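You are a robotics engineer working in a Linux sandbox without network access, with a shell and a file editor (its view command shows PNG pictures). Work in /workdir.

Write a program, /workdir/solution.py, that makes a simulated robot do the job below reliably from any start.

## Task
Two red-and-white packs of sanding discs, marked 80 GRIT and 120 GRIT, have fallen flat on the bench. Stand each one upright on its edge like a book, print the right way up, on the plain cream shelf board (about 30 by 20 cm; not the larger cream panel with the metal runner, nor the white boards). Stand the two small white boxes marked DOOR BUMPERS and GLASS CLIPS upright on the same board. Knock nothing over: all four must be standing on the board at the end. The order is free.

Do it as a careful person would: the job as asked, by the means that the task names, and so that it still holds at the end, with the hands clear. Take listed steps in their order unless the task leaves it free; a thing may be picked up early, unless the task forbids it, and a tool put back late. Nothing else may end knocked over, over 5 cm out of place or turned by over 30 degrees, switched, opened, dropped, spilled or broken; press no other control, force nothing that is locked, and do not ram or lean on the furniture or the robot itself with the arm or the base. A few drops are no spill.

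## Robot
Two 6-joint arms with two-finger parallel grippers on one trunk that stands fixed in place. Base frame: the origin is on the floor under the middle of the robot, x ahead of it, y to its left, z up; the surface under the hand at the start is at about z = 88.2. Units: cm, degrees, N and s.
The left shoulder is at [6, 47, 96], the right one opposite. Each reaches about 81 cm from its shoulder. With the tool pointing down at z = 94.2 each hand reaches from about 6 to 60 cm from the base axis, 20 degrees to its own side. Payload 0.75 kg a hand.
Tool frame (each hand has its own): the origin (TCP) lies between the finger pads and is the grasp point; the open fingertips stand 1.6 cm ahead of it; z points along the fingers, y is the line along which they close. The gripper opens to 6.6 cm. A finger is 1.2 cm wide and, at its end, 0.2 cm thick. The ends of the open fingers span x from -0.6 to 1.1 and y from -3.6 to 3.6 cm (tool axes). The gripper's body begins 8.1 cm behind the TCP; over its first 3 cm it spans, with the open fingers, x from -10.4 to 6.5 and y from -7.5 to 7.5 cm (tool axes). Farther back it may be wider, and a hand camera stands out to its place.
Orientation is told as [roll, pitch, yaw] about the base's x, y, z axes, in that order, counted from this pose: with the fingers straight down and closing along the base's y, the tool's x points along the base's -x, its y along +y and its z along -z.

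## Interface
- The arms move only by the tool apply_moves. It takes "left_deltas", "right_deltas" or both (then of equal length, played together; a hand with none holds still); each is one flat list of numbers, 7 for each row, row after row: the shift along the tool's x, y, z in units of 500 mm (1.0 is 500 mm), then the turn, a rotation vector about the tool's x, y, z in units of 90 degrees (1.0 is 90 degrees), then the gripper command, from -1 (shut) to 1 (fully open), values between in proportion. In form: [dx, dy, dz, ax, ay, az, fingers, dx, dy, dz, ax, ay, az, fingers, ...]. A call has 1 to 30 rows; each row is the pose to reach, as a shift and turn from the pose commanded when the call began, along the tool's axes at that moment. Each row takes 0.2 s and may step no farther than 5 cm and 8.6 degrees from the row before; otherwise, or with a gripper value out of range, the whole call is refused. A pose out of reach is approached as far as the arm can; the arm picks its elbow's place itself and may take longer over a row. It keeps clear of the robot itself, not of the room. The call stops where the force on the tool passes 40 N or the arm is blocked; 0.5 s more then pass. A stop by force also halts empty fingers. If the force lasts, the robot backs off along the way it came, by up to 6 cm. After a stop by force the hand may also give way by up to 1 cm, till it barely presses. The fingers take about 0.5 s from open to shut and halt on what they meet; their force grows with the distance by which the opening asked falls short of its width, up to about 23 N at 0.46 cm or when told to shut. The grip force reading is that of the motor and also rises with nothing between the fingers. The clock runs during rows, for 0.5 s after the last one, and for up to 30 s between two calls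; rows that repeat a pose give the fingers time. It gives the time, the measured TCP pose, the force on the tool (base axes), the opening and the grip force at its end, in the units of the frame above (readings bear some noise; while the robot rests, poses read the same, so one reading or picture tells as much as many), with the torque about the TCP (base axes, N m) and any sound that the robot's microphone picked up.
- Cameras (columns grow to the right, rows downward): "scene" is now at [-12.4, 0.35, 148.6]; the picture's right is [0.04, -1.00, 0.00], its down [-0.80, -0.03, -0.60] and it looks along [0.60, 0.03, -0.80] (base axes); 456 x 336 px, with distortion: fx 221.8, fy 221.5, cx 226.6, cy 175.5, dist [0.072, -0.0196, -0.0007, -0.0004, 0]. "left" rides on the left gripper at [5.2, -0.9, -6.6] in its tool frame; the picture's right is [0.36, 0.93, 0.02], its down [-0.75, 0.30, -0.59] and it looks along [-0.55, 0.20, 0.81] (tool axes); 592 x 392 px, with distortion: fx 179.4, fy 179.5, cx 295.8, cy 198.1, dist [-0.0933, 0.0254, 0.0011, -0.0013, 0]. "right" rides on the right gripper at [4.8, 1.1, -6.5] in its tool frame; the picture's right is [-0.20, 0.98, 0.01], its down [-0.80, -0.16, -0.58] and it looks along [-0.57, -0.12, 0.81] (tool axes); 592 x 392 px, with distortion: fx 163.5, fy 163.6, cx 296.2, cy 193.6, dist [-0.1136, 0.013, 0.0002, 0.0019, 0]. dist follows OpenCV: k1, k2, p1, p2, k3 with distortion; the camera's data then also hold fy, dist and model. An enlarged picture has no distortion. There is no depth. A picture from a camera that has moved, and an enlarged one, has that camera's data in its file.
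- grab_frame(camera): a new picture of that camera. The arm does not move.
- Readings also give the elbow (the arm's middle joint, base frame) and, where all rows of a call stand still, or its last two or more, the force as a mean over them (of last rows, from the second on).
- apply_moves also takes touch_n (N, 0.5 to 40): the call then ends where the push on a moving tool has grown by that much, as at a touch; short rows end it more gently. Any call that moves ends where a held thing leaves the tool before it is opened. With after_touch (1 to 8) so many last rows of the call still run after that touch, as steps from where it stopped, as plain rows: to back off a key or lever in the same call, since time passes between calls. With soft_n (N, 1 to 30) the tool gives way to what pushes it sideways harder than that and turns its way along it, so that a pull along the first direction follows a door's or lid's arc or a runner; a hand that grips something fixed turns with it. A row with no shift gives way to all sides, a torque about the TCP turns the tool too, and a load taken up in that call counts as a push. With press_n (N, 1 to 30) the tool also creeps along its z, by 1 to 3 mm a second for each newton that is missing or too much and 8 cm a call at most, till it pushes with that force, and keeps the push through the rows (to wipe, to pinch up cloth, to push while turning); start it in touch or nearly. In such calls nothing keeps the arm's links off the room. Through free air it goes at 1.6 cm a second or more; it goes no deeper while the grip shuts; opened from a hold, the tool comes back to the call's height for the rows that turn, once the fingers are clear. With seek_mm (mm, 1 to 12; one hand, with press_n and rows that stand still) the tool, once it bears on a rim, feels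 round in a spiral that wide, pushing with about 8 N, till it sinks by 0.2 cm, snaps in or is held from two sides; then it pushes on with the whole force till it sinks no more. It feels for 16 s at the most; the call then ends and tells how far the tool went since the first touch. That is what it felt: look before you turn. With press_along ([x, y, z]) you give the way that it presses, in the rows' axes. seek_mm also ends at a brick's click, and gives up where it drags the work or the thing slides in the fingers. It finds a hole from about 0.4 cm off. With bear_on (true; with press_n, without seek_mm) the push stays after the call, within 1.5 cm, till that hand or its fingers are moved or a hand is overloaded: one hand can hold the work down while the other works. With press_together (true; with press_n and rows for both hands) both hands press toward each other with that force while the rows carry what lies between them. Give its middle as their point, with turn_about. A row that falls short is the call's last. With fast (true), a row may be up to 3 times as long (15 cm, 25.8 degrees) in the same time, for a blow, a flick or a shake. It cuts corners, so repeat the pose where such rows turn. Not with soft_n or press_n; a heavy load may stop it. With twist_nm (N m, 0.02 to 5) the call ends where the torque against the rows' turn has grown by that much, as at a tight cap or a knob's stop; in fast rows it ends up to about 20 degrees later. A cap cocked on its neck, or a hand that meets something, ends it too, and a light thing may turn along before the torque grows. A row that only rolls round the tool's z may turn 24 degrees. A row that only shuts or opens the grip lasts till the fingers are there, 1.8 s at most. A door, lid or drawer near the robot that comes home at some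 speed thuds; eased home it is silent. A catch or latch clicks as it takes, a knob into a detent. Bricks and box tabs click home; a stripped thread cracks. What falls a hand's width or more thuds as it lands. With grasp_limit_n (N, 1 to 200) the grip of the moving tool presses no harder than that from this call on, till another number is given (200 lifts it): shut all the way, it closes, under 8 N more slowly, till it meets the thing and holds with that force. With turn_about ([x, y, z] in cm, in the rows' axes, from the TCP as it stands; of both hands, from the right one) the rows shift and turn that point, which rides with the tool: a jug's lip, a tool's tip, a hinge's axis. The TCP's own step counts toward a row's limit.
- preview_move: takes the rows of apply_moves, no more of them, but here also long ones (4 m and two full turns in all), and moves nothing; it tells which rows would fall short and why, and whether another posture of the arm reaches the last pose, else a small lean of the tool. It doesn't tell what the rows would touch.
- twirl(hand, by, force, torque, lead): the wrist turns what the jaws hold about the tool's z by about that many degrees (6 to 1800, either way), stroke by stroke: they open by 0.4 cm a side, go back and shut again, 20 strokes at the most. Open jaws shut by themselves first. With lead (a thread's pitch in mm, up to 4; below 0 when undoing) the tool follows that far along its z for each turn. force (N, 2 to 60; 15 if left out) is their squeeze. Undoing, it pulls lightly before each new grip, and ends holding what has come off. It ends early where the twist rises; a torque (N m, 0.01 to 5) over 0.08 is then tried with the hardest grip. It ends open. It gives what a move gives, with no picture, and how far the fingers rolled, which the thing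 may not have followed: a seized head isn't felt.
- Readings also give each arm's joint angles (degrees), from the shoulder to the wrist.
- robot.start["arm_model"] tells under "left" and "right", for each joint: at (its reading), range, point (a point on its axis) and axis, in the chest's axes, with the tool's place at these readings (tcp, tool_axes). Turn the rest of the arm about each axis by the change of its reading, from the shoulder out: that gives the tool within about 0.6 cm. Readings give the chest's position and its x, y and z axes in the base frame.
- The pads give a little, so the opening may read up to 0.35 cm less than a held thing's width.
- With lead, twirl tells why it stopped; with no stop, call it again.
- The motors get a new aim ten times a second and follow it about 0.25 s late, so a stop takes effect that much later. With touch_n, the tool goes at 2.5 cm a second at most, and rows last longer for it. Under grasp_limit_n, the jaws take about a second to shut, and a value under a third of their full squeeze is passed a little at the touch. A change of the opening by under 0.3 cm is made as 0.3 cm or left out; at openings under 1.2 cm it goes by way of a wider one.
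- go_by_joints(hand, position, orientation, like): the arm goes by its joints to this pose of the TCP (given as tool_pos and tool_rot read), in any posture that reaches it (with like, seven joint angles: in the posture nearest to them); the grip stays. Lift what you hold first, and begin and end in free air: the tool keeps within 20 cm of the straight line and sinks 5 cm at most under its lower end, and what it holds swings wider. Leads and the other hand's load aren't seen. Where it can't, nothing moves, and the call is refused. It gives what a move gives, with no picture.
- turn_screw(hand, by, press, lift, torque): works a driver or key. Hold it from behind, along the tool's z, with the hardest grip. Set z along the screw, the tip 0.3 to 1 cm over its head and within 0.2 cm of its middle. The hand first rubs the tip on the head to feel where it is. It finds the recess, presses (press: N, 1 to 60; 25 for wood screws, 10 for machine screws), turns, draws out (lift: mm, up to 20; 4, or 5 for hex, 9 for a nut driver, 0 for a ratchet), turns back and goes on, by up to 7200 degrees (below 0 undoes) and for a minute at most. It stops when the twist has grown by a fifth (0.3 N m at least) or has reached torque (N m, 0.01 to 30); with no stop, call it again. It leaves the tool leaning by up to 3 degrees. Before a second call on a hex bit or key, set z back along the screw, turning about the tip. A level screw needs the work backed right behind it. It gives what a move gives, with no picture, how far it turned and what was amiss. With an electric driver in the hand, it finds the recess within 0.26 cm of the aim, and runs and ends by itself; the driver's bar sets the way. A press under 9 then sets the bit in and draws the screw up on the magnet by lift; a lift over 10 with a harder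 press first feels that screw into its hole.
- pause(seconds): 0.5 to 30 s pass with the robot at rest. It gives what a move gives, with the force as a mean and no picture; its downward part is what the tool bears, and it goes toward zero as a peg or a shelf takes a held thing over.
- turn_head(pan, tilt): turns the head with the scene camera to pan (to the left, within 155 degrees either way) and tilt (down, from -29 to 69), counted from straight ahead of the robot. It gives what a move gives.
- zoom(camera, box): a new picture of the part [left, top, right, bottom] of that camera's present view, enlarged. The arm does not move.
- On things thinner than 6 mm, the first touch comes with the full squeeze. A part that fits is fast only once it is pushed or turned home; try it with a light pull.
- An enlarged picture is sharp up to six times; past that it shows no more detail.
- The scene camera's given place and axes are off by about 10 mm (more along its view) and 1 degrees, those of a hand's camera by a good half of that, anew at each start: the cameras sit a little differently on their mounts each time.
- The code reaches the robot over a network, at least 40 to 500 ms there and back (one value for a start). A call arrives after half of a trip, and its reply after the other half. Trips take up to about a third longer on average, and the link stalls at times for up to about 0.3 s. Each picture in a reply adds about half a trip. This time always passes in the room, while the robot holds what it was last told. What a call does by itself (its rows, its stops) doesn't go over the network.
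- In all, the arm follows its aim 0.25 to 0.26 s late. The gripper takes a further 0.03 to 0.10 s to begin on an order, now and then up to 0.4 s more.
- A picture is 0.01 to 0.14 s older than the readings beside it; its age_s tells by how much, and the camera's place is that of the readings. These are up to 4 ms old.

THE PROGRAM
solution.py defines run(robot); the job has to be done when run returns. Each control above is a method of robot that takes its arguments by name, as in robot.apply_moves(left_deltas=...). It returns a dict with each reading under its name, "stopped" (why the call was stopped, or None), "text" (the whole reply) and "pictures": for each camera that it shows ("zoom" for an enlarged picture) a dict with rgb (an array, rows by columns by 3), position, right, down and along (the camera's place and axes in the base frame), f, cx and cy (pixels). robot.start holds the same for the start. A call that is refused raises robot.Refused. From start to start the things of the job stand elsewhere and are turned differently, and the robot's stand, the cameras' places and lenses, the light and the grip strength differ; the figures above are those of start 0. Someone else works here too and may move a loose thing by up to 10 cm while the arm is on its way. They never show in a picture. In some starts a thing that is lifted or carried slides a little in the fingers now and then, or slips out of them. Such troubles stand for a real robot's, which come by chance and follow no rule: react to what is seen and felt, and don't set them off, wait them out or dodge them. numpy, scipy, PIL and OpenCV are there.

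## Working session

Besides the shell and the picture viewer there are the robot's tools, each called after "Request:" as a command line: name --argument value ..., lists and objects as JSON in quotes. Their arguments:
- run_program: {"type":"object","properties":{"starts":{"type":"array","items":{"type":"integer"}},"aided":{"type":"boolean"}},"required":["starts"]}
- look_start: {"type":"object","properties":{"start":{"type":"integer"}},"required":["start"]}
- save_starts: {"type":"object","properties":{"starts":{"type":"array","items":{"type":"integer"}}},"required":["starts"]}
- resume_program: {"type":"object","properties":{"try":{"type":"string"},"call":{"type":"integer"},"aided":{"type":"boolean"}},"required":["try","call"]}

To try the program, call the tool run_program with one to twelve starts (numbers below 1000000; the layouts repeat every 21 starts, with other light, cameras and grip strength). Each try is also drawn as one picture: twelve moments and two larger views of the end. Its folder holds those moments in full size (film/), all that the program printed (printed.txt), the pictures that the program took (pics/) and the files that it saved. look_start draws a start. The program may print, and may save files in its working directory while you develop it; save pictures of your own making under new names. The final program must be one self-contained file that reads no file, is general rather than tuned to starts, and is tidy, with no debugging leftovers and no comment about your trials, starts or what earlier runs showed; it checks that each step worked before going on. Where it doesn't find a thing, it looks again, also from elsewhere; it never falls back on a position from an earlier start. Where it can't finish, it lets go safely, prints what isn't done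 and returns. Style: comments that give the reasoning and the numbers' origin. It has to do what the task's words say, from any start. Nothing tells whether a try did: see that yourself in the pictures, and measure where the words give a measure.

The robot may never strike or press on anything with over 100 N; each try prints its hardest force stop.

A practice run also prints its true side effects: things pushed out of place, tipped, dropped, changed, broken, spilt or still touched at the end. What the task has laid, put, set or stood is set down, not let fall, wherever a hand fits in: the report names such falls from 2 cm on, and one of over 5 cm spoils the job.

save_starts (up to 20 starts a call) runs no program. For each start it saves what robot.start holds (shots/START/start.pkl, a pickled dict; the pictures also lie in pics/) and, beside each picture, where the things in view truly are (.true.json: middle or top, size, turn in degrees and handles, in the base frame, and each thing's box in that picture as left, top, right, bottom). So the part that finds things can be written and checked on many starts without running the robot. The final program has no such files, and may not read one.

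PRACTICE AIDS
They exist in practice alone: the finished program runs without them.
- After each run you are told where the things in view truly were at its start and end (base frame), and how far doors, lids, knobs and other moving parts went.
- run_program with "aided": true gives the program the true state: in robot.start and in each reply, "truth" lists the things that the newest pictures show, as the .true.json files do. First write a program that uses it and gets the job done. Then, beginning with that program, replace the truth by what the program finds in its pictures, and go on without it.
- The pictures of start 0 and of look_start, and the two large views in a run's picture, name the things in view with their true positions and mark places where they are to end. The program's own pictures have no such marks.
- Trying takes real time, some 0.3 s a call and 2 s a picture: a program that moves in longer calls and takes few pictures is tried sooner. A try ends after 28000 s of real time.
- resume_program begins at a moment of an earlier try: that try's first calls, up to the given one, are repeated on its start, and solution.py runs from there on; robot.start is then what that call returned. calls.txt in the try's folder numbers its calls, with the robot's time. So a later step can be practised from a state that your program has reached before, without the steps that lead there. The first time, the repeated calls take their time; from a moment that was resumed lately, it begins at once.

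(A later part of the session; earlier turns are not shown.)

Request:
run_program --starts '[44,47,50,51,53,57]'

```text
start 44: the program ran to its end; ended at 280 s after 196 calls; force stops 0; side effects: none; picture: runs/013_start44/film.png
truly, at the start (base frame, cm): sanding disc pack middle [36.6, 20.0, 89.5], turned -89.0 degrees; adjustable shelf middle [51.8, -9.9, 89.0], turned -86.0 degrees; sanding disc pack middle [41.6, -34.6, 89.5], turned -84.0 degrees; hardware kit box middle [56.9, -33.8, 93.6], turned -155.0 degrees; hardware kit box middle [69.5, 13.5, 93.6], turned 13.0 degrees
truly, at the end (base frame, cm): sanding disc pack middle [43.9, -4.4, 96.4], turned -87.0 degrees; adjustable shelf middle [51.8, -9.9, 89.0], turned -86.0 degrees; sanding disc pack middle [52.8, -20.7, 96.4], turned 3.0 degrees; hardware kit box middle [54.9, -12.1, 95.4], turned -176.0 degrees; hardware kit box middle [53.3, -0.1, 95.4], turned 4.0 degrees; carpenter pencil middle [32.3, 72.0, 88.4], turned 96.0 degrees; cordless drill direction switch middle [64.3, 50.5, 111.2], turned to -25.0 degrees (shut -25.0, open 25.0); bar pull middle [38.3, 72.7, 88.6], turned -84.0 degrees; cordless drill middle [71.4, 50.8, 101.7], turned 2.0 degrees; battery pack middle [66.9, 50.7, 90.6], turned 2.0 degrees; cabinet knob middle [65.6, -61.5, 89.5], turned -131.0 degrees; battery pack middle [60.0, 85.0, 103.1], turned -164.0 degrees
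truly, parts that move: cordless drill direction switch turns from -25 (shut) to 25 (open) degrees: -25 at the start, -25 to -25 on the way, -25 at the end; hinge mounting plate slides from 0 (shut) to 12 (open) mm: -0 at the start, -0 to -0 on the way, -0 at the end; toggle clamp lever turns from 0 (shut) to 80 (open) degrees: 80 at the start, 80 to 80 on the way, 80 at the end; drawer runner rail slides from 0 (shut) to 12 (open) mm: -0 at the start, -0 to -0 on the way, -0 at the end; back hinge plate screw slides from 0 (shut) to 12 (open) mm: 0 at the start, 0 to 0 on the way, 0 at the end; cordless drill trigger slides from 0 (shut) to 8 (open) mm: -0 at the start, -0 to -0 on the way, -0 at the end; left runner screw slides from 0 (shut) to 12 (open) mm: 12 at the start, 12 to 12 on the way, 12 at the end; right dowel slides from 0 (shut) to 14 (open) mm: -0 at the start, -0 to -0 on the way, -0 at the end
Done: both packs and both boxes stand upright on the board.

start 47: the program ran to its end; ended at 395 s after 231 calls; force stops 0; side effects: none; picture: runs/013_start47/film.png
truly, at the start (base frame, cm): sanding disc pack middle [34.1, 33.1, 88.7], turned -95.0 degrees; adjustable shelf middle [42.4, 4.7, 88.0], turned -89.0 degrees; sanding disc pack middle [29.6, -20.7, 88.7], turned -95.0 degrees; hardware kit box middle [51.1, -30.0, 92.5], turned 161.0 degrees; hardware kit box middle [67.4, 24.9, 92.5], turned 41.0 degrees
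truly, at the end (base frame, cm): 
truly, parts that move: toggle clamp lever turns from 0 (shut) to 80 (open) degrees: 80 at the start, 80 to 80 on the way, 80 at the end; hinge mounting plate slides from 0 (shut) to 12 (open) mm: -0 at the start, -0 to -0 on the way, -0 at the end; impact driver direction switch turns from -25 (shut) to 25 (open) degrees: -25 at the start, -25 to -25 on the way, -25 at the end; front hinge plate screw slides from 0 (shut) to 12 (open) mm: 0 at the start, 0 to 0 on the way, 0 at the end; back hinge plate screw slides from 0 (shut) to 12 (open) mm: 0 at the start, 0 to 0 on the way, 0 at the end; right dowel slides from 0 (shut) to 14 (open) mm: -0 at the start, -0 to -0 on the way, -0 at the end; drawer runner rail slides from 0 (shut) to 12 (open) mm: -0 at the start, -0 to -0 on the way, -0 at the end; left runner screw slides from 0 (shut) to 12 (open) mm: 12 at the start, 12 to 12 on the way, 12 at the end
Done: both packs and both boxes stand upright on the board.

start 50: the program ran to its end; ended at 319 s after 234 calls; force stops 0; side effects: none; picture: runs/013_start50/film.png
truly, at the start (base frame, cm): sanding disc pack middle [36.3, 27.5, 90.6], turned -80.0 degrees; adjustable shelf middle [41.2, -7.1, 89.9], turned 1.0 degrees; sanding disc pack middle [31.2, -26.6, 90.6], turned -94.0 degrees; hardware kit box middle [55.9, 24.8, 94.5], turned 56.0 degrees; hardware kit box middle [45.6, -28.3, 94.5], turned -71.0 degrees
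truly, at the end (base frame, cm): sanding disc pack middle [37.6, -7.2, 98.0], turned -89.0 degrees; adjustable shelf middle [41.2, -7.1, 89.9], turned 1.0 degrees; sanding disc pack middle [29.5, -8.5, 98.0], turned 90.0 degrees; hardware kit box middle [47.5, -2.5, 96.3], turned 0.0 degrees; hardware kit box middle [48.6, -12.9, 96.3], turned 1.0 degrees; cabinet knob middle [52.1, -54.8, 90.4], turned -53.0 degrees; slab drawer front middle [36.6, -77.7, 89.9], turned -76.0 degrees; cabinet knob middle [56.8, -64.8, 90.4], turned -100.0 degrees; carpenter pencil middle [41.3, 80.4, 89.3], turned -94.0 degrees; impact driver middle [70.5, -41.5, 102.6], turned 6.0 degrees; bar pull middle [47.3, 80.0, 89.5], turned -94.0 degrees; cordless drill middle [75.9, 52.5, 102.6], turned -8.0 degrees; battery pack middle [68.6, -59.0, 91.5], turned 24.0 degrees
truly, parts that move: impact driver trigger slides from 0 (shut) to 8 (open) mm: -0 at the start, -0 to -0 on the way, -0 at the end; impact driver direction switch turns from -25 (shut) to 25 (open) degrees: -25 at the start, -25 to -25 on the way, -25 at the end; cordless drill direction switch turns from -25 (shut) to 25 (open) degrees: -25 at the start, -25 to -25 on the way, -25 at the end; cordless drill trigger slides from 0 (shut) to 8 (open) mm: -0 at the start, -0 to -0 on the way, -0 at the end; toggle clamp lever turns from 0 (shut) to 80 (open) degrees: 80 at the start, 80 to 80 on the way, 80 at the end; hinge mounting plate slides from 0 (shut) to 12 (open) mm: -0 at the start, -0 to -0 on the way, -0 at the end; right dowel slides from 0 (shut) to 14 (open) mm: -0 at the start, -0 to -0 on the way, -0 at the end; left dowel slides from 0 (shut) to 14 (open) mm: -0 at the start, -0 to -0 on the way, -0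 at the end
Trouble with a pack of sanding discs: it has been moved. Looking again.
Done: both packs and both boxes stand upright on the board.

start 51: the program ran to its end; ended at 299 s after 202 calls; force stops 0; side effects: none; picture: runs/013_start51/film.png
truly, at the start (base frame, cm): sanding disc pack middle [33.4, 32.9, 88.7], turned -88.0 degrees; adjustable shelf middle [40.0, 3.0, 88.1], turned -93.0 degrees; sanding disc pack middle [35.0, -21.1, 88.7], turned -88.0 degrees; hardware kit box middle [63.0, 21.7, 92.4], turned -128.0 degrees; hardware kit box middle [54.0, -28.2, 92.4], turned -116.0 degrees; hinge mounting plate middle [67.0, -0.2, 89.4], slid to -0.0 (shut 0.0, open 1.2)
truly, at the end (base frame, cm): sanding disc pack middle [40.2, 13.6, 95.9], turned 178.0 degrees; adjustable shelf middle [40.0, 3.0, 88.1], turned -93.0 degrees; sanding disc pack middle [39.6, -7.8, 95.9], turned -3.0 degrees; hardware kit box middle [44.8, 2.8, 94.2], turned 88.0 degrees; hardware kit box middle [35.5, 3.3, 94.2], turned -94.0 degrees; cordless drill direction switch middle [64.8, 62.0, 110.3], turned to -25.0 degrees (shut -25.0, open 25.0); slab drawer front middle [48.4, -68.7, 88.2], turned -123.0 degrees; cordless drill middle [71.9, 61.7, 100.9], turned -2.0 degrees; cabinet knob middle [59.3, -43.4, 88.7], turned -130.0 degrees; battery pack middle [67.4, 61.9, 89.7], turned -2.0 degrees
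truly, parts that move: hinge mounting plate slides from 0 (shut) to 12 (open) mm: -0 at the start, -0 to -0 on the way, -0 at the end; cordless drill direction switch turns from -25 (shut) to 25 (open) degrees: -25 at the start, -25 to -25 on the way, -25 at the end; toggle clamp lever turns from 0 (shut) to 80 (open) degrees: 80 at the start, 80 to 80 on the way, 80 at the end; left runner screw slides from 0 (shut) to 12 (open) mm: 12 at the start, 12 to 12 on the way, 12 at the end; drawer runner rail slides from 0 (shut) to 12 (open) mm: -0 at the start, -0 to -0 on the way, -0 at the end; front hinge plate screw slides from 0 (shut) to 12 (open) mm: 0 at the start, 0 to 0 on the way, 0 at the end; back hinge plate screw slides from 0 (shut) to 12 (open) mm: 0 at the start, 0 to 0 on the way, 0 at the end; impact driver direction switch turns from -25 (shut) to 25 (open) degrees: -25 at the start, -25 to -25 on the way, -25 at the end
Done: both packs and both boxes stand upright on the board.

start 53: the program ran to its end; ended at 363 s after 216 calls; force stops 0; side effects: none; picture: runs/013_start53/film.png
truly, at the start (base frame, cm): sanding disc pack middle [29.0, 15.2, 88.9], turned -93.0 degrees; adjustable shelf middle [35.1, -13.4, 88.4], turned 88.0 degrees; sanding disc pack middle [29.7, -41.1, 88.9], turned -120.0 degrees; hardware kit box middle [45.5, -35.9, 92.8], turned -92.0 degrees; hardware kit box middle [61.8, 2.7, 92.8], turned -87.0 degrees; hinge mounting plate middle [56.9, -17.8, 89.6], slid to -0.0 (shut 0.0, open 1.2); impact driver direction switch middle [61.4, -53.0, 110.5], turned to -25.0 degrees (shut -25.0, open 25.0); impact driver middle [66.0, -52.5, 101.1], turned 7.0 degrees; cabinet side panel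 middle [65.0, -22.5, 88.4], turned -89.0 degrees; cabinet knob middle [51.0, -61.9, 88.8], turned -39.0 degrees; impact driver trigger middle [65.6, -52.5, 102.2], slid to -0.0 (shut 0.0, open 0.8)
truly, at the end (base frame, cm): sanding disc pack middle [35.4, -2.6, 96.3], turned 177.0 degrees; adjustable shelf middle [35.1, -13.4, 88.4], turned 88.0 degrees; sanding disc pack middle [34.6, -23.9, 96.3], turned 178.0 degrees; hardware kit box middle [39.9, -13.4, 94.6], turned -93.0 degrees; hardware kit box middle [29.9, -13.0, 94.6], turned -92.0 degrees; impact driver direction switch middle [61.4, -53.0, 110.5], turned to -25.0 degrees (shut -25.0, open 25.0); carpenter pencil middle [34.4, 68.8, 87.8], turned 87.0 degrees; bar pull middle [40.4, 68.5, 88.0], turned -93.0 degrees; cordless drill direction switch middle [62.4, 42.4, 110.5], turned to -25.0 degrees (shut -25.0, open 25.0); impact driver middle [66.0, -52.5, 101.1], turned 7.0 degrees; cabinet knob middle [51.0, -61.9, 88.8], turned -39.0 degrees; cordless drill middle [69.5, 41.6, 101.1], turned -7.0 degrees; cabinet knob middle [54.9, -67.3, 88.8], turned -36.0 degrees; battery pack middle [64.0, -52.7, 90.0], turned 7.0 degrees; battery pack middle [63.9, 77.1, 102.5], turned -173.0 degrees; sander switch middle [60.8, 76.7, 94.0], turned to -25.0 degrees (shut -25.0, open 25.0)
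truly, parts that move: hinge mounting plate slides from 0 (shut) to 12 (open) mm: -0 at the start, -0 to -0 on the way, -0 at the end; impact driver direction switch turns from -25 (shut) to 25 (open) degrees: -25 at the start, -25 to -25 on the way, -25 at the end; impact driver trigger slides from 0 (shut) to 8 (open) mm: -0 at the start, -0 to -0 on the way, -0 at the end; cordless drill trigger slides from 0 (shut) to 8 (open) mm: -0 at the start, -0 to -0 on the way, -0 at the end; cordless drill direction switch turns from -25 (shut) to 25 (open) degrees: -25 at the start, -25 to -25 on the way, -25 at the end; drawer runner rail slides from 0 (shut) to 12 (open) mm: -0 at the start, -0 to -0 on the way, -0 at the end; toggle clamp lever turns from 0 (shut) to 80 (open) degrees: 80 at the start, 80 to 80 on the way, 80 at the end; right runner screw slides from 0 (shut) to 12 (open) mm: 0 at the start, 0 to 0 on the way, 0 at the end
Done: both packs and both boxes stand upright on the board.

start 57: the program ran to its end; ended at 325 s after 212 calls; force stops 0; side effects: none; picture: runs/013_start57/film.png
truly, at the start (base frame, cm): sanding disc pack middle [38.7, 31.1, 88.7], turned -85.0 degrees; adjustable shelf middle [54.0, 5.9, 88.2], turned -85.0 degrees; sanding disc pack middle [43.5, -22.7, 88.7], turned -85.0 degrees; hardware kit box middle [64.7, -26.5, 93.3], turned 5.0 degrees; hardware kit box middle [60.5, 31.1, 93.3], turned -83.0 degrees
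truly, at the end (base frame, cm): sanding disc pack middle [51.5, 17.7, 95.7], turned -175.0 degrees; adjustable shelf middle [54.0, 5.9, 88.2], turned -85.0 degrees; sanding disc pack middle [47.1, 1.5, 95.7], turned -85.0 degrees; hardware kit box middle [58.7, -4.7, 95.1], turned 6.0 degrees; hardware kit box middle [55.1, 7.2, 95.1], turned -84.0 degrees; slab drawer front middle [53.2, -72.9, 88.3], turned -85.0 degrees; cordless drill middle [75.2, 62.0, 101.0], turned 1.0 degrees; carpenter pencil middle [36.6, 84.1, 87.7], turned 95.0 degrees; bar pull middle [42.6, 84.6, 87.8], turned -85.0 degrees
truly, parts that move: cordless drill direction switch turns from -25 (shut) to 25 (open) degrees: -25 at the start, -25 to -25 on the way, -25 at the end; cordless drill trigger slides from 0 (shut) to 8 (open) mm: -0 at the start, -0 to -0 on the way, -0 at the end; impact driver direction switch turns from -25 (shut) to 25 (open) degrees: -25 at the start, -25 to -25 on the way, -25 at the end; impact driver trigger slides from 0 (shut) to 8 (open) mm: -0 at the start, -0 to -0 on the way, -0 at the end; right runner screw slides from 0 (shut) to 12 (open) mm: 0 at the start, 0 to 0 on the way, 0 at the end; hinge mounting plate slides from 0 (shut) to 12 (open) mm: -0 at the start, -0 to -0 on the way, -0 at the end; front hinge plate screw slides from 0 (shut) to 12 (open) mm: 0 at the start, 0 to 0 on the way, 0 at the end; back hinge plate screw slides from 0 (shut) to 12 (open) mm: 0 at the start, 0 to 0 on the way, 0 at the end
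Done: both packs and both boxes stand upright on the board.
```

```bash
cd /workdir && cp -r src src_013 && python3 dev/brief.py runs/013_start* | cut -c1-1200
```

```text
== 013_start44 | small:l,-77,c10.7@12 low:scene small look_at/sight 0.00@15 low:scene small look_at/sight 0.10@18 held-s[0.0,-0.0,-0.0,0.0,0.0,0.0,0.0]@25 held-s[0.0,0.0,-0.0,-0.0,-0.0,0.0,-0.0]@30 | small:r,35,c0.6@47 slide@85 | pack:r,28,c2.4@102 slide@139 | pack:r,-35,c2.6@156 real 435 cpu 23
    Done: both packs and both boxes stand upright on the board.
== 013_start47 push@12 low:scene small look_at/follow 0.36@30 | small:l,63,c2.4@34 low:scene small look_at/sight 0.00@37 low:scene small look_at/sight 0.00@40 held-s[0.0,-0.0,-0.0,0.0,0.0,-0.0,0.0]@49 held-s[0.0,-0.0,-0.0,0.0,0.0,-0.0,-0.0]@54 low:scene shelf look_at/follow 0.74@55 held-s[0.0,-0.0,-0.0,0.0,0.0,-0.0,-0.0]@59 | small:r,28,c0.4@75 held-h[1.0,0.0,0.0,1.1,0.2,1.0,0.0]@90 held-s[0.9,-0.1,0.2,-1.4,1.4,-0.9,1.7]@91 held-s[1.0,0.1,0.2,-1.1,0.8,0.3,-0.7]@96 slide@113 | pack:l,-14,c2.3@130 held-h[0.9,1.1,-0.8,-0.7,-0.3,-0.2,3.5]@146 held-s[1.0,-1.1,0.9,-0.7,3.0,10.3,1.1]@147 replan slide@174 | pack:r,-21,c2.5@192 real 565 cpu 38
    Done: both packs and both boxes stand upright on the board.
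== 013_start50 push@12 | small:l,70,c2.5@30 held-s[0.0,-0.0,0.0,0.0,-0.0,0.0,-0.0]@45 held-s[0.0,0.0,-0.0,0.0,0.0,-0.0,0.0]@50 | small:r,21,c0.3@68 held-h[0.7,-0.1,0.1,-0.1,1.7,1.5,0.0]@89 slide@109 low:hand pack sight/g 0.36@114 low:scene pack look_at/sight 0.52@115 !sight it has been moved@115 low:scene pack look_at/follow 0.57@120 slide@126 | pack:r,-28,c3.4@143 held-s[0.0,-0.0,-0.0,0.0,-0.0,-0.0,0.0]@160 slide@182 | pack:r,7,c1.1@200 real 480 cpu 30
    Done: both packs and both boxes stand upright on the board.
== 013_start51 push@12 low:scene small look_at/follow 0.00@30 | small:l,-56,c3.9@34 low:scene small look_at/sight 0.00@37 low:scene small look_at/sight 0.00@40 | small:r,28,c0.4@72 held-h[0.7,-0.1,-0.2,0.1,-4.1,2.3,0.5]@89 | pack:r,21,c3.3@112 slide@146 | pack:l,-14,c2.3@163 real 475 cpu 40
    Done: both packs and both boxes stand upright on the board.
== 013_start53 push@12 | small:l,-70,c4.9@30 | small:r,-14,c0.1@67 slide@105 | pack:r,7,c2.7@123 slide@158 | pack:r,-28,c4.3@176 real 535 cpu 34
    Done: both packs and both boxes stand upright on the board.
== 013_start57 | small:r,63,c2.4@12 held-s[0.0,-0.0,-0.1,0.4,0.7,0.2,0.4]@29 held-s[0.0,0.4,-0.2,0.1,-0.6,-0.5,-1.4]@34 | small:l,63,c2.2@52 held-h[0.6,-0.1,0.1,-0.3,-0.0,0.3,-0.0]@69 held-h[0.0,-0.0,-0.0,-0.0,-0.0,-0.0,0.0]@74 slide@93 | pack:l,42,c7.3@111 held-s[0.9,-0.9,0.5,0.5,1.0,-0.1,0.4]@128 slide@150 | pack:l,-28,c2.6@168 real 497 cpu 28
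    Done: both packs and both boxes stand upright on the board.
```

View /workdir/runs/013_start47/film.png

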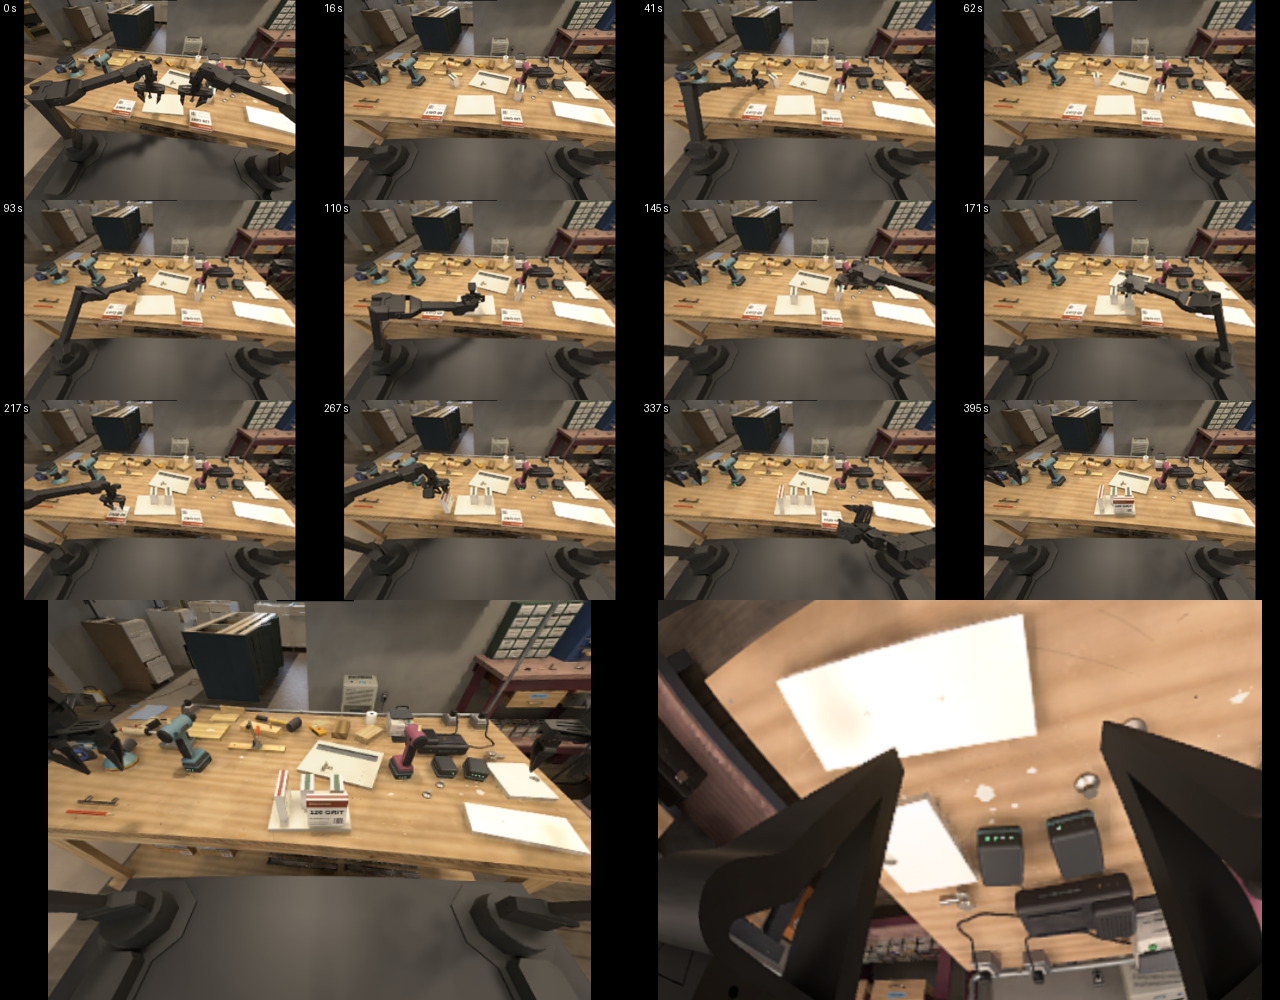

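Request:
run_program --starts '[42,45,46,48,49,52,54,55]'

```text
start 42: the program ran to its end; ended at 702 s after 412 calls; force stops 0; side effects: none; picture: runs/014_start42/film.png
truly, at the start (base frame, cm): sanding disc pack middle [27.4, 27.3, 89.8], turned -73.0 degrees; adjustable shelf middle [38.8, -1.0, 89.1], turned 95.0 degrees; sanding disc pack middle [28.4, -27.9, 89.8], turned -88.0 degrees; hardware kit box middle [43.8, -24.6, 94.1], turned -91.0 degrees; hardware kit box middle [57.2, 21.5, 94.1], turned -32.0 degrees; hinge mounting plate middle [60.5, -5.6, 90.3], slid to -0.0 (shut 0.0, open 1.2); impact driver direction switch middle [64.6, -39.3, 111.3], turned to -25.0 degrees (shut -25.0, open 25.0); impact driver middle [69.1, -38.4, 101.8], turned 12.0 degrees; cabinet side panel middle [68.7, -10.2, 89.1], turned -88.0 degrees; impact driver trigger middle [68.7, -38.5, 103.0], slid to -0.0 (shut 0.0, open 0.8)
truly, at the end (base frame, cm): sanding disc pack middle [38.6, 9.8, 96.9], turned 5.0 degrees; adjustable shelf middle [38.8, -0.9, 89.1], turned 95.0 degrees; sanding disc pack middle [40.3, -11.9, 96.9], turned 5.0 degrees; hardware kit box middle [43.3, -0.5, 95.9], turned -86.0 degrees; hardware kit box middle [34.3, -1.2, 95.9], turned -85.0 degrees; cordless drill direction switch middle [57.9, 55.9, 111.3], turned to -25.0 degrees (shut -25.0, open 25.0); cordless drill middle [65.0, 55.6, 101.8], turned -2.0 degrees; cordless drill trigger middle [62.2, 55.7, 103.0], slid to -0.0 (shut 0.0, open 0.8); slab drawer front middle [40.0, -74.0, 89.2], turned -112.0 degrees; cabinet knob middle [53.5, -58.2, 89.5], turned -93.0 degrees; impact driver direction switch middle [64.6, -39.3, 111.3],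 turned to -25.0 degrees (shut -25.0, open 25.0); cabinet knob middle [58.8, -51.2, 89.5], turned -116.0 degrees; battery pack middle [60.5, 55.8, 90.7], turned -2.0 degrees; impact driver middle [69.1, -38.4, 101.8], turned 12.0 degrees
truly, parts that move: hinge mounting plate slides from 0 (shut) to 12 (open) mm: -0 at the start, -0 to -0 on the way, -0 at the end; impact driver direction switch turns from -25 (shut) to 25 (open) degrees: -25 at the start, -25 to -25 on the way, -25 at the end; impact driver trigger slides from 0 (shut) to 8 (open) mm: -0 at the start, -0 to -0 on the way, -0 at the end; cordless drill direction switch turns from -25 (shut) to 25 (open) degrees: -25 at the start, -25 to -25 on the way, -25 at the end; toggle clamp lever turns from 0 (shut) to 80 (open) degrees: 80 at the start, 80 to 80 on the way, 80 at the end; cordless drill trigger slides from 0 (shut) to 8 (open) mm: -0 at the start, -0 to -0 on the way, -0 at the end; right dowel slides from 0 (shut) to 14 (open) mm: -0 at the start, -0 to -0 on the way, -0 at the end; front hinge plate screw slides from 0 (shut) to 12 (open) mm: 0 at the start, 0 to 0 on the way, 0 at the end
Done: both packs and both boxes stand upright on the board.

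start 45: the program ran to its end; ended at 270 s after 171 calls; force stops 0; side effects: none; picture: runs/014_start45/film.png
truly, at the start (base frame, cm): sanding disc pack middle [38.1, 27.1, 89.9], turned -94.0 degrees; adjustable shelf middle [49.8, -0.1, 89.3], turned -88.0 degrees; sanding disc pack middle [34.8, -26.8, 89.9], turned -94.0 degrees; hardware kit box middle [48.8, -31.0, 93.9], turned -180.0 degrees; hardware kit box middle [60.1, 28.2, 93.9], turned 155.0 degrees
truly, at the end (base frame, cm): sanding disc pack middle [48.4, 11.7, 97.6], turned -179.0 degrees; adjustable shelf middle [49.8, -0.1, 89.3], turned -88.0 degrees; sanding disc pack middle [42.5, -6.3, 97.6], turned 94.0 degrees; hardware kit box middle [52.7, -9.3, 95.7], turned -178.0 degrees; hardware kit box middle [51.8, 2.3, 95.7], turned 136.0 degrees; cabinet knob middle [55.4, -50.6, 89.9], turned -68.0 degrees; slab drawer front middle [40.0, -81.2, 89.4], turned -110.0 degrees; cabinet knob middle [58.3, -66.7, 89.9], turned -78.0 degrees; carpenter pencil middle [44.0, 80.3, 88.7], turned -94.0 degrees; impact driver direction switch middle [69.9, -41.8, 111.5], turned to -25.0 degrees (shut -25.0, open 25.0); cordless drill direction switch middle [71.8, 53.7, 111.5], turned to -25.0 degrees (shut -25.0, open 25.0); bar pull middle [50.0, 80.0, 89.0], turned -94.0 degrees; impact driver middle [74.4, -41.3, 102.0], turned 6.0 degrees; cordless drill middle [78.8, 52.7, 102.0], turned -8.0 degrees
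truly, parts that move: cordless drill direction switch turns from -25 (shut) to 25 (open) degrees: -25 at the start, -25 to -25 on the way, -25 at the end; impact driver direction switch turns from -25 (shut) to 25 (open) degrees: -25 at the start, -25 to -25 on the way, -25 at the end; cordless drill trigger slides from 0 (shut) to 8 (open) mm: -0 at the start, -0 to -0 on the way, -0 at the end; toggle clamp lever turns from 0 (shut) to 80 (open) degrees: 80 at the start, 80 to 80 on the way, 80 at the end; hinge mounting plate slides from 0 (shut) to 12 (open) mm: -0 at the start, -0 to -0 on the way, -0 at the end; right dowel slides from 0 (shut) to 14 (open) mm: -0 at the start, -0 to -0 on the way, -0 at the end; front hinge plate screw slides from 0 (shut) to 12 (open) mm: 0 at the start, 0 to 0 on the way, 0 at the end; back hinge plate screw slides from 0 (shut) to 12 (open) mm: 0 at the start, 0 to 0 on the way, 0 at the end
Done: both packs and both boxes stand upright on the board.

start 46: the program ran to its end; ended at 320 s after 187 calls; force stops 0; side effects: none; picture: runs/014_start46/film.png
truly, at the start (base frame, cm): sanding disc pack middle [27.8, 18.8, 88.6], turned -91.0 degrees; adjustable shelf middle [34.0, -6.5, 88.1], turned 91.0 degrees; sanding disc pack middle [26.7, -35.2, 88.6], turned -91.0 degrees; hardware kit box middle [42.5, -29.2, 92.3], turned -70.0 degrees; hardware kit box middle [54.3, 19.9, 92.3], turned 4.0 degrees; hinge mounting plate middle [58.3, -15.6, 89.3], slid to -0.0 (shut 0.0, open 1.2); cabinet side panel middle [67.3, -18.6, 88.1], turned -77.0 degrees; impact driver direction switch middle [62.4, -48.7, 110.2], turned to -25.0 degrees (shut -25.0, open 25.0)
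truly, at the end (base frame, cm): 
truly, parts that move: hinge mounting plate slides from 0 (shut) to 12 (open) mm: -0 at the start, -0 to -0 on the way, -0 at the end; impact driver direction switch turns from -25 (shut) to 25 (open) degrees: -25 at the start, -25 to -25 on the way, -25 at the end; cordless drill direction switch turns from -25 (shut) to 25 (open) degrees: -25 at the start, -25 to -25 on the way, -25 at the end; toggle clamp lever turns from 0 (shut) to 80 (open) degrees: 80 at the start, 80 to 80 on the way, 80 at the end; impact driver trigger slides from 0 (shut) to 8 (open) mm: -0 at the start, -0 to -0 on the way, -0 at the end; cordless drill trigger slides from 0 (shut) to 8 (open) mm: -0 at the start, -0 to -0 on the way, -0 at the end; back hinge plate screw slides from 0 (shut) to 12 (open) mm: 0 at the start, 0 to 0 on the way, 0 at the end; front hinge plate screw slides from 0 (shut) to 12 (open) mm: 0 at the start, 0 to 0 on the way, 0 at the end
Done: both packs and both boxes stand upright on the board.

start 48: the program ran to its end; ended at 326 s after 206 calls; force stops 0; side effects: none; picture: runs/014_start48/film.png
truly, at the start (base frame, cm): sanding disc pack middle [28.4, 24.0, 88.8], turned -89.0 degrees; adjustable shelf middle [37.5, -3.1, 88.1], turned -5.0 degrees; sanding disc pack middle [29.0, -30.0, 88.8], turned -89.0 degrees; hardware kit box middle [55.9, 19.3, 92.8], turned 134.0 degrees; hardware kit box middle [47.9, -19.6, 92.8], turned -17.0 degrees; hinge mounting plate middle [63.9, -7.8, 89.3], slid to -0.0 (shut 0.0, open 1.2)
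truly, at the end (base frame, cm): sanding disc pack middle [25.8, -0.9, 96.1], turned 85.0 degrees; adjustable shelf middle [37.5, -3.1, 88.1], turned -5.0 degrees; sanding disc pack middle [33.9, -2.5, 96.1], turned 85.0 degrees; hardware kit box middle [45.0, 1.2, 94.6], turned 175.0 degrees; hardware kit box middle [44.2, -8.3, 94.6], turned -6.0 degrees; cordless drill direction switch middle [60.1, 53.3, 110.3], turned to -25.0 degrees (shut -25.0, open 25.0); cordless drill middle [67.2, 52.9, 100.9], turned -3.0 degrees; impact driver direction switch middle [65.1, -42.0, 110.3], turned to -25.0 degrees (shut -25.0, open 25.0); cabinet knob middle [54.6, -56.9, 88.7], turned -60.0 degrees; slab drawer front middle [42.3, -75.9, 88.2], turned -136.0 degrees; bar pull middle [36.4, 78.0, 87.8], turned -89.0 degrees; impact driver middle [69.6, -41.2, 100.9], turned 11.0 degrees; cabinet knob middle [58.5, -62.9, 88.7], turned -51.0 degrees; battery pack middle [62.7, 53.2, 89.7], turned -3.0 degrees
truly, parts that move: hinge mounting plate slides from 0 (shut) to 12 (open) mm: -0 at the start, -0 to -0 on the way, -0 at the end; cordless drill direction switch turns from -25 (shut) to 25 (open) degrees: -25 at the start, -25 to -25 on the way, -25 at the end; impact driver direction switch turns from -25 (shut) to 25 (open) degrees: -25 at the start, -25 to -25 on the way, -25 at the end; impact driver trigger slides from 0 (shut) to 8 (open) mm: -0 at the start, -0 to -0 on the way, -0 at the end; cordless drill trigger slides from 0 (shut) to 8 (open) mm: -0 at the start, -0 to -0 on the way, -0 at the end; toggle clamp lever turns from 0 (shut) to 80 (open) degrees: 80 at the start, 80 to 80 on the way, 80 at the end; front hinge plate screw slides from 0 (shut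) to 12 (open) mm: 0 at the start, 0 to 0 on the way, 0 at the end; back hinge plate screw slides from 0 (shut) to 12 (open) mm: 0 at the start, 0 to 0 on the way, 0 at the end
Done: both packs and both boxes stand upright on the board.

start 49: the program ran to its end; ended at 974 s after 599 calls; force stops 0; side effects: none; picture: runs/014_start49/film.png
truly, at the start (base frame, cm): sanding disc pack middle [37.7, 36.5, 89.2], turned -96.0 degrees; adjustable shelf middle [40.3, 8.6, 88.5], turned -95.0 degrees; sanding disc pack middle [32.1, -17.2, 89.2], turned -96.0 degrees; hardware kit box middle [75.9, 24.5, 93.0], turned 3.0 degrees; hardware kit box middle [50.2, -14.1, 93.0], turned 167.0 degrees; hinge mounting plate middle [64.3, -3.3, 89.7], slid to -0.0 (shut 0.0, open 1.2)
truly, at the end (base frame, cm): sanding disc pack middle [38.1, 18.3, 96.0], turned 172.0 degrees; adjustable shelf middle [40.4, 8.6, 88.5], turned -95.0 degrees; sanding disc pack middle [31.9, 5.4, 96.0], turned -95.0 degrees; hardware kit box middle [44.0, 8.3, 94.8], turned -95.0 degrees; hardware kit box middle [42.9, -2.4, 94.8], turned 175.0 degrees; slab drawer front middle [40.4, -66.1, 88.6], turned -138.0 degrees; cabinet knob middle [54.2, -50.1, 88.9], turned -47.0 degrees; cabinet knob middle [58.7, -54.5, 88.9], turned -91.0 degrees; impact driver direction switch middle [66.6, -34.2, 110.7], turned to -25.0 degrees (shut -25.0, open 25.0); cordless drill direction switch middle [72.5, 61.1, 110.7], turned to -25.0 degrees (shut -25.0, open 25.0); impact driver middle [71.1, -33.9, 101.2], turned 4.0 degrees; battery pack middle [66.1, -64.8, 90.1], turned 11.0 degrees
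truly, parts that move: hinge mounting plate slides from 0 (shut) to 12 (open) mm: -0 at the start, -0 to -0 on the way, -0 at the end; impact driver direction switch turns from -25 (shut) to 25 (open) degrees: -25 at the start, -25 to -25 on the way, -25 at the end; cordless drill direction switch turns from -25 (shut) to 25 (open) degrees: -25 at the start, -25 to -25 on the way, -25 at the end; left runner screw slides from 0 (shut) to 12 (open) mm: 12 at the start, 12 to 12 on the way, 12 at the end; drawer runner rail slides from 0 (shut) to 12 (open) mm: -0 at the start, -0 to -0 on the way, -0 at the end; toggle clamp lever turns from 0 (shut) to 80 (open) degrees: 80 at the start, 80 to 80 on the way, 80 at the end; right dowel slides from 0 (shut) to 14 (open) mm: -0 at the start, -0 to -0 on the way, -0 at the end; right runner screw slides from 0 (shut) to 12 (open) mm: 0 at the start, 0 to 0 on the way, 0 at the end
Trouble with a small box: it has been moved. Looking again.
Trouble with a small box: it has been moved. Looking again.
Trouble with a small box: it has been moved. Looking again.
Trouble with a pack of sanding discs: it has slipped out of the fingers. Looking again.
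Done: both packs and both boxes stand upright on the board.

start 52: the program ran to its end; ended at 339 s after 206 calls; force stops 0; side effects: none; picture: runs/014_start52/film.png
truly, at the start (base frame, cm): sanding disc pack middle [34.2, 33.5, 89.2], turned -77.0 degrees; adjustable shelf middle [42.8, 7.5, 88.7], turned -2.0 degrees; sanding disc pack middle [34.0, -21.0, 89.2], turned -89.0 degrees; hardware kit box middle [67.6, 30.3, 92.9], turned 19.0 degrees; hardware kit box middle [48.4, -14.0, 92.9], turned 176.0 degrees; hinge mounting plate middle [67.2, 0.8, 89.9], slid to -0.0 (shut 0.0, open 1.2)
truly, at the end (base frame, cm): sanding disc pack middle [37.1, 13.8, 96.5], turned -1.0 degrees; adjustable shelf middle [42.8, 7.5, 88.7], turned -2.0 degrees; sanding disc pack middle [46.7, 3.8, 96.5], turned -2.0 degrees; hardware kit box middle [51.2, 11.7, 94.7], turned -1.0 degrees; hardware kit box middle [32.9, 4.4, 94.7], turned -92.0 degrees; slab drawer front middle [41.0, -65.5, 88.7], turned -83.0 degrees; cordless drill direction switch middle [64.7, 62.4, 110.8], turned to -25.0 degrees (shut -25.0, open 25.0); cordless drill middle [71.7, 62.0, 101.4], turned -3.0 degrees; cabinet knob middle [63.9, -54.1, 89.1], turned -97.0 degrees; cabinet knob middle [60.6, -38.4, 89.1], turned -138.0 degrees; carpenter pencil middle [34.9, 86.9, 88.1], turned -89.0 degrees; bar pull middle [40.9, 87.0, 88.3], turned -89.0 degrees; impact driver direction switch middle [70.0, -32.9, 110.8], turned to -25.0 degrees (shut -25.0, open 25.0); battery pack middle [67.3, 62.2, 90.3], turned -3.0 degrees
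truly, parts that move: hinge mounting plate slides from 0 (shut) to 12 (open) mm: -0 at the start, -0 to -0 on the way, -0 at the end; impact driver direction switch turns from -25 (shut) to 25 (open) degrees: -25 at the start, -25 to -25 on the way, -25 at the end; cordless drill direction switch turns from -25 (shut) to 25 (open) degrees: -25 at the start, -25 to -25 on the way, -25 at the end; cordless drill trigger slides from 0 (shut) to 8 (open) mm: -0 at the start, -0 to -0 on the way, -0 at the end; toggle clamp lever turns from 0 (shut) to 80 (open) degrees: 80 at the start, 80 to 80 on the way, 80 at the end; front hinge plate screw slides from 0 (shut) to 12 (open) mm: 0 at the start, 0 to 0 on the way, 0 at the end; back hinge plate screw slides from 0 (shut) to 12 (open) mm: 0 at the start, 0 to 0 on the way, 0 at the end; right dowel slides from 0 (shut) to 14 (open) mm: -0 at the start, -0 to -0 on the way, -0 at the end
Done: both packs and both boxes stand upright on the board.

start 54: the program ran to its end; ended at 335 s after 211 calls; force stops 0; side effects: none; picture: runs/014_start54/film.png
truly, at the start (base frame, cm): sanding disc pack middle [29.6, 18.1, 89.3], turned -80.0 degrees; adjustable shelf middle [36.2, -7.6, 88.7], turned 91.0 degrees; sanding disc pack middle [29.2, -36.8, 89.3], turned -90.0 degrees; hardware kit box middle [44.6, -38.3, 93.5], turned -38.0 degrees; hardware kit box middle [63.5, 10.6, 93.5], turned -19.0 degrees; impact driver direction switch middle [64.5, -48.9, 110.9], turned to -25.0 degrees (shut -25.0, open 25.0); impact driver middle [69.0, -48.1, 101.5], turned 10.0 degrees; hinge mounting plate middle [66.0, -12.9, 89.9], slid to -0.0 (shut 0.0, open 1.2); impact driver trigger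 middle [68.7, -48.1, 102.6], slid to -0.0 (shut 0.0, open 0.8); battery pack middle [67.1, -48.4, 90.3], turned 10.0 degrees; cabinet knob middle [53.5, -62.8, 89.3], turned -70.0 degrees
truly, at the end (base frame, cm): sanding disc pack middle [36.2, 3.4, 97.1], turned -1.0 degrees; adjustable shelf middle [36.2, -7.6, 88.7], turned 91.0 degrees; sanding disc pack middle [36.6, -18.4, 97.1], turned 0.0 degrees; hardware kit box middle [31.9, -7.6, 95.3], turned -90.0 degrees; hardware kit box middle [40.7, -7.5, 95.3], turned -89.0 degrees; cordless drill direction switch middle [60.0, 46.5, 110.9], turned to -25.0 degrees (shut -25.0, open 25.0); carpenter pencil middle [29.0, 71.7, 88.2], turned -97.0 degrees; impact driver direction switch middle [64.5, -48.9, 110.9], turned to -25.0 degrees (shut -25.0, open 25.0); cordless drill middle [67.0, 46.0, 101.5], turned -4.0 degrees; bar pull middle [37.7, 75.2, 88.4], turned -63.0 degrees; cordless drill trigger middle [64.2, 46.2, 102.6], slid to -0.0 (shut 0.0, open 0.8); cabinet knob middle [53.5, -62.8, 89.3], turned -70.0 degrees; impact driver middle [69.0, -48.1, 101.5], turned 10.0 degrees; impact driver trigger middle [68.7, -48.1, 102.6], slid to -0.0 (shut 0.0, open 0.8); cabinet knob middle [53.3, -74.1, 89.3], turned -87.0 degrees; battery pack middle [62.5, 46.3, 90.3], turned -4.0 degrees
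truly, parts that move: impact driver direction switch turns from -25 (shut) to 25 (open) degrees: -25 at the start, -25 to -25 on the way, -25 at the end; hinge mounting plate slides from 0 (shut) to 12 (open) mm: -0 at the start, -0 to -0 on the way, -0 at the end; impact driver trigger slides from 0 (shut) to 8 (open) mm: -0 at the start, -0 to -0 on the way, -0 at the end; cordless drill direction switch turns from -25 (shut) to 25 (open) degrees: -25 at the start, -25 to -25 on the way, -25 at the end; cordless drill trigger slides from 0 (shut) to 8 (open) mm: -0 at the start, -0 to -0 on the way, -0 at the end; toggle clamp lever turns from 0 (shut) to 80 (open) degrees: 80 at the start, 80 to 80 on the way, 80 at the end; left runner screw slides from 0 (shut) to 12 (open) mm: 12 at the start, 12 to 12 on the way, 12 at the end; front hinge plate screw slides from 0 (shut) to 12 (open) mm: 0 at the start, 0 to 0 on the way, 0 at the end
Done: both packs and both boxes stand upright on the board.

start 55: the program ran to its end; ended at 286 s after 206 calls; force stops 0; side effects: none; picture: runs/014_start55/film.png
truly, at the start (base frame, cm): sanding disc pack middle [27.9, 22.7, 90.2], turned -86.0 degrees; adjustable shelf middle [34.4, -2.2, 89.5], turned 91.0 degrees; sanding disc pack middle [31.6, -31.2, 90.2], turned -86.0 degrees; hardware kit box middle [46.0, -31.8, 94.2], turned 158.0 degrees; hardware kit box middle [67.5, 14.4, 94.2], turned 2.0 degrees; hinge mounting plate middle [63.0, -5.6, 90.7], slid to -0.0 (shut 0.0, open 1.2); impact driver direction switch middle [67.6, -41.0, 111.7], turned to -25.0 degrees (shut -25.0, open 25.0)
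truly, at the end (base frame, cm): sanding disc pack middle [32.9, 9.6, 98.0], turned 2.0 degrees; adjustable shelf middle [34.4, -2.2, 89.5], turned 91.0 degrees; sanding disc pack middle [27.3, -5.9, 98.0], turned 92.0 degrees; hardware kit box middle [36.9, -11.8, 96.0], turned -179.0 degrees; hardware kit box middle [37.4, 1.6, 96.0], turned 0.0 degrees; cordless drill direction switch middle [57.0, 53.8, 111.7], turned to -25.0 degrees (shut -25.0, open 25.0); cordless drill middle [64.1, 53.8, 102.3], turned 0.0 degrees; bar pull middle [36.5, 73.8, 89.2], turned -102.0 degrees; cabinet knob middle [54.2, -52.4, 90.1], turned -106.0 degrees; battery pack middle [59.6, 53.8, 91.1], turned 0.0 degrees; impact driver direction switch middle [67.6, -41.0, 111.7], turned to -25.0 degrees (shut -25.0, open 25.0); slab drawer front middle [41.5, -80.6, 89.6], turned -90.0 degrees; carpenter pencil middle [23.9, 80.6, 89.0], turned -80.0 degrees; cabinet knob middle [61.4, -63.5, 90.1], turned -47.0 degrees; impact driver middle [72.0, -39.9, 102.3], turned 14.0 degrees; battery pack middle [54.2, 88.5, 103.6], turned -166.0 degrees
truly, parts that move: hinge mounting plate slides from 0 (shut) to 12 (open) mm: -0 at the start, -0 to -0 on the way, -0 at the end; impact driver direction switch turns from -25 (shut) to 25 (open) degrees: -25 at the start, -25 to -25 on the way, -25 at the end; cordless drill direction switch turns from -25 (shut) to 25 (open) degrees: -25 at the start, -25 to -25 on the way, -25 at the end; sander switch turns from -25 (shut) to 25 (open) degrees: -25 at the start, -25 to -25 on the way, -25 at the end; cordless drill trigger slides from 0 (shut) to 8 (open) mm: -0 at the start, -0 to -0 on the way, -0 at the end; toggle clamp lever turns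 from 0 (shut) to 80 (open) degrees: 80 at the start, 80 to 80 on the way, 80 at the end; drawer runner rail slides from 0 (shut) to 12 (open) mm: -0 at the start, -0 to -0 on the way, -0 at the end; left dowel slides from 0 (shut) to 14 (open) mm: -0 at the start, -0 to -0 on the way, -0 at the end
Done: both packs and both boxes stand upright on the board.
```

```bash
cd /workdir && python3 dev/brief.py runs/014_start* | sed -E 's/held-s\[0\.0,[^]]*\]/hs0/g; s/low:scene small look_at\/sight/lss/g' | cut -c1-2200
```

```text
== 014_start42 | small:l,-35,c0.6@12 held-h[0.8,-0.8,0.5,-4.4,-0.7,1.5,-0.1]@28 replan held-s[1.0,-0.1,-1.0,-0.2,0.3,-1.1,-0.1]@34 | small:r,49,c1.2@51 held-h[0.0,0.0,-0.1,-0.2,0.3,0.6,0.1]@68 held-s[0.9,0.1,-0.3,-3.9,0.2,0.1,0.1]@69 replan held-h[0.6,-0.0,-0.1,0.1,1.0,0.5,0.1]@73 held-s[0.9,0.7,-0.7,-1.4,-0.9,-0.4,0.2]@74 low:scene small look_at/follow 0.70@93 | small:r,49,c1.7@94 lss 0.66@97 low:hand small sight/g 0.00@99 lss 0.69@100 held-h[0.0,-0.1,-0.5,-0.3,-4.6,0.2,0.3]@109 | small:l,-35,c2.9@127 held-h[0.7,0.1,1.5,0.4,-0.6,-1.4,-1.3]@144 held-s[0.9,1.4,-1.4,-1.5,-1.3,0.7,-0.6]@145 low:scene small look_at/follow 0.69@160 | small:l,-42,c2.4@161 lss 0.72@164 lss 0.70@167 held-h[0.0,0.0,0.0,-0.0,-0.0,-0.0,-0.0]@176 | small:r,49,c2.2@193 held-h[0.0,-0.0,0.4,0.3,2.8,1.4,0.9]@208 low:scene small look_at/follow 0.68@223 | small:r,49,c2.4@224 lss 0.68@227 low:hand small sight/g 0.00@229 lss 0.67@230 held-h[0.7,-0.0,-0.1,1.7,1.5,1.2,-0.2]@238 held-s[0.8,0.5,-0.2,-2.4,-1.3,-0.4,-2.1]@239 low:scene small look_at/follow 0.49@262 | small:r,49,c2.3@267 slide@301 | pack:r,21,c1.8@319 held-h[0.7,0.7,-0.1,-0.3,3.3,0.6,0.7]@334 held-s[0.9,0.9,0.1,-1.2,4.0,6.5,2.1]@335 replan slide@358 | pack:l,21,c2.6@375 held-h[0.7,0.2,-0.1,-0.9,-1.1,-1.4,0.4]@391 held-s[1.0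,-0.1,-0.1,1.4,1.2,0.9,1.1]@392 real 967 cpu 59
    Done: both packs and both boxes stand upright on the board.
== 014_start45 | small:l,42,c0.9@12 | small:r,42,c0.9@55 | pack:l,-35,c3.8@94 | pack:r,35,c3.5@132 held-h[0.8,-0.1,0.1,-1.1,3.6,0.3,-3.2]@147 held-s[0.9,1.0,0.0,-0.2,-0.7,-4.6,-1.4]@148 real 377 cpu 16
    Done: both packs and both boxes stand upright on the board.
== 014_start46 | small:l,-21,c0.2@12 | small:r,-28,c0.4@51 | pack:l,21,c3.8@89 slide@130 | pack:r,7,c2.3@148 hs0@165 real 446 cpu 37
    Done: both packs and both boxes stand upright on the board.
== 014_start48 | small:l,42,c0.9@12 | small:r,28,c0.4@51 lss 0.00@58 hs0@69 slide@89 | pack:r,14,c2.7@108 slide@150 | pack:l,-21,c2.6@168 real 458 cpu 38
    Done: both packs and both boxes stand upright on the board.
== 014_start49 | small:l,77,c4.1@12 low:hand small sight/g 0.67@14 lss 0.00@15 !sight it has been moved@15 | small:l,77,c4.1@22 low:hand small sight/g 0.57@24 lss 0.00@25 !sight it has been moved@25 | small:l,70,c4.4@32 low:hand small sight/g 0.73@34 lss 0.00@35 low:hand small sight/g 0.41@37 lss 0.00@38 !sight it has been moved@38 | small:l,63,c3.8@45 held-s[0.9,-1.3,1.0,-1.8,3.4,2.9,-1.1]@62 replan held-h[0.0,-0.0,0.0,-0.0,-0.0,0.0,-0.0]@66 | small:r,-42,c0.9@84 slide@123 | pack:l,-21,c1.9@141 held-s[0.9,-0.8,0.2,-1.1,-0.5,0.8,-0.6]@164 | pack:l,-21,c0.5@184 held-h[0.0,-0.5,0.4,-0.6,3.3,5.4,0.3]@201 | pack:l,-21,c0.6@223 | pack:l,-21,c0.6@262 | pack:l,-21,c0.6@301 | pack:l,-21,c0.6@341 low:scene pack look_at/follow 0.73@379 | pack:l,-28,c0.6@382 # 398 row 7 (left hand): the held thing left the tool; the commanded pose is now the measured one [] !advance it has slipped out of the fingers@398 low:scene pack look_at/follow 0.47@403 slide@410 | pack:l,42,c2.9@430 held-s[1.0,-1.9,1.1,2.1,-1.3,0.0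,-1.1]@453 held-s[0.9,-0.7,-1.0,1.5,-2.3,-0.4,-0.4]@458 low:scene pack look_at/follow 0.69@477 | pack:l,21,c1.5@480 low:scene pack look_at/sight 0.70@483 low:scene pack look_at/sight 0.74@486 held-h[0.8,-0.0,-1.3,-0.5,2.2,-2.4,0.5]@495 held-s[1.0,-1.4,1.7,2.0,-0.6,1.8,0.4]@496 low:scene pack look_at/follow 0.69@515 | pack:l,14,c2.0@518 low:scene pack look_at/sight 0.68@521 held-h[0.9,-0.0,-1.3,-0.1,0.2,-1.9,1.1]@532 held-s[1.0,-1.8,1.4,2.4,0.6,1.7,0.4]@533 low:scene pack look_at/follow 0.65@553 | pack:l,14,c1.2@556 low:scene pack look_at/sight 0.67@559 low:scene pack look_at/sight 0.66@562 held-s[1.0,-2.2,0.6,2.5,-0.8,2.8,0.0]@572 low:scene pack look_at/follow 0.57@592 real 1314 cpu 84
    Done: both packs and both boxes stand upright on the board.
== 014_start52 | small:l,49,c1.2@12 lss 0.00@16 lss 0.00@19 hs0@31 | small:r,-28,c0.4@55 slide@94 | pack:l,42,c4.1@112 slide@151 | pack:l,7,c2.7@168 real 470 cpu 30
    Done: both packs and both boxes stand upright on the board.
== 014_start54 | small:l,-49,c1.3@12 | small:r,-14,c0.1@51 slide@89 | pack:r,21,c1.8@107 !move the way is out of reach@125 replan slide@153 | pack:l,28,c3.7@170 held-s[0.9,1.2,-0.3,-0.8,0.8,-2.1,0.6]@186 real 471 cpu 30
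    Done: both packs and both boxes stand upright on the board.
== 014_start55 | small:l,-63,c4.5@12 lss 0.73@15 !move the way is out of reach@24 replan hs0@31 hs0@36 replan | small:r,7,c0.0@54 slide@95 | pack:r,14,c1.2@112 low:scene small look_at/follow 0.73@151 slide@151 | pack:l,14,c1.5@168 held-s[0.9,-1.5,-0.4,0.3,0.3,0.4,-0.3]@189 real 420 cpu 27
    Done: both packs and both boxes stand upright on the board.
```

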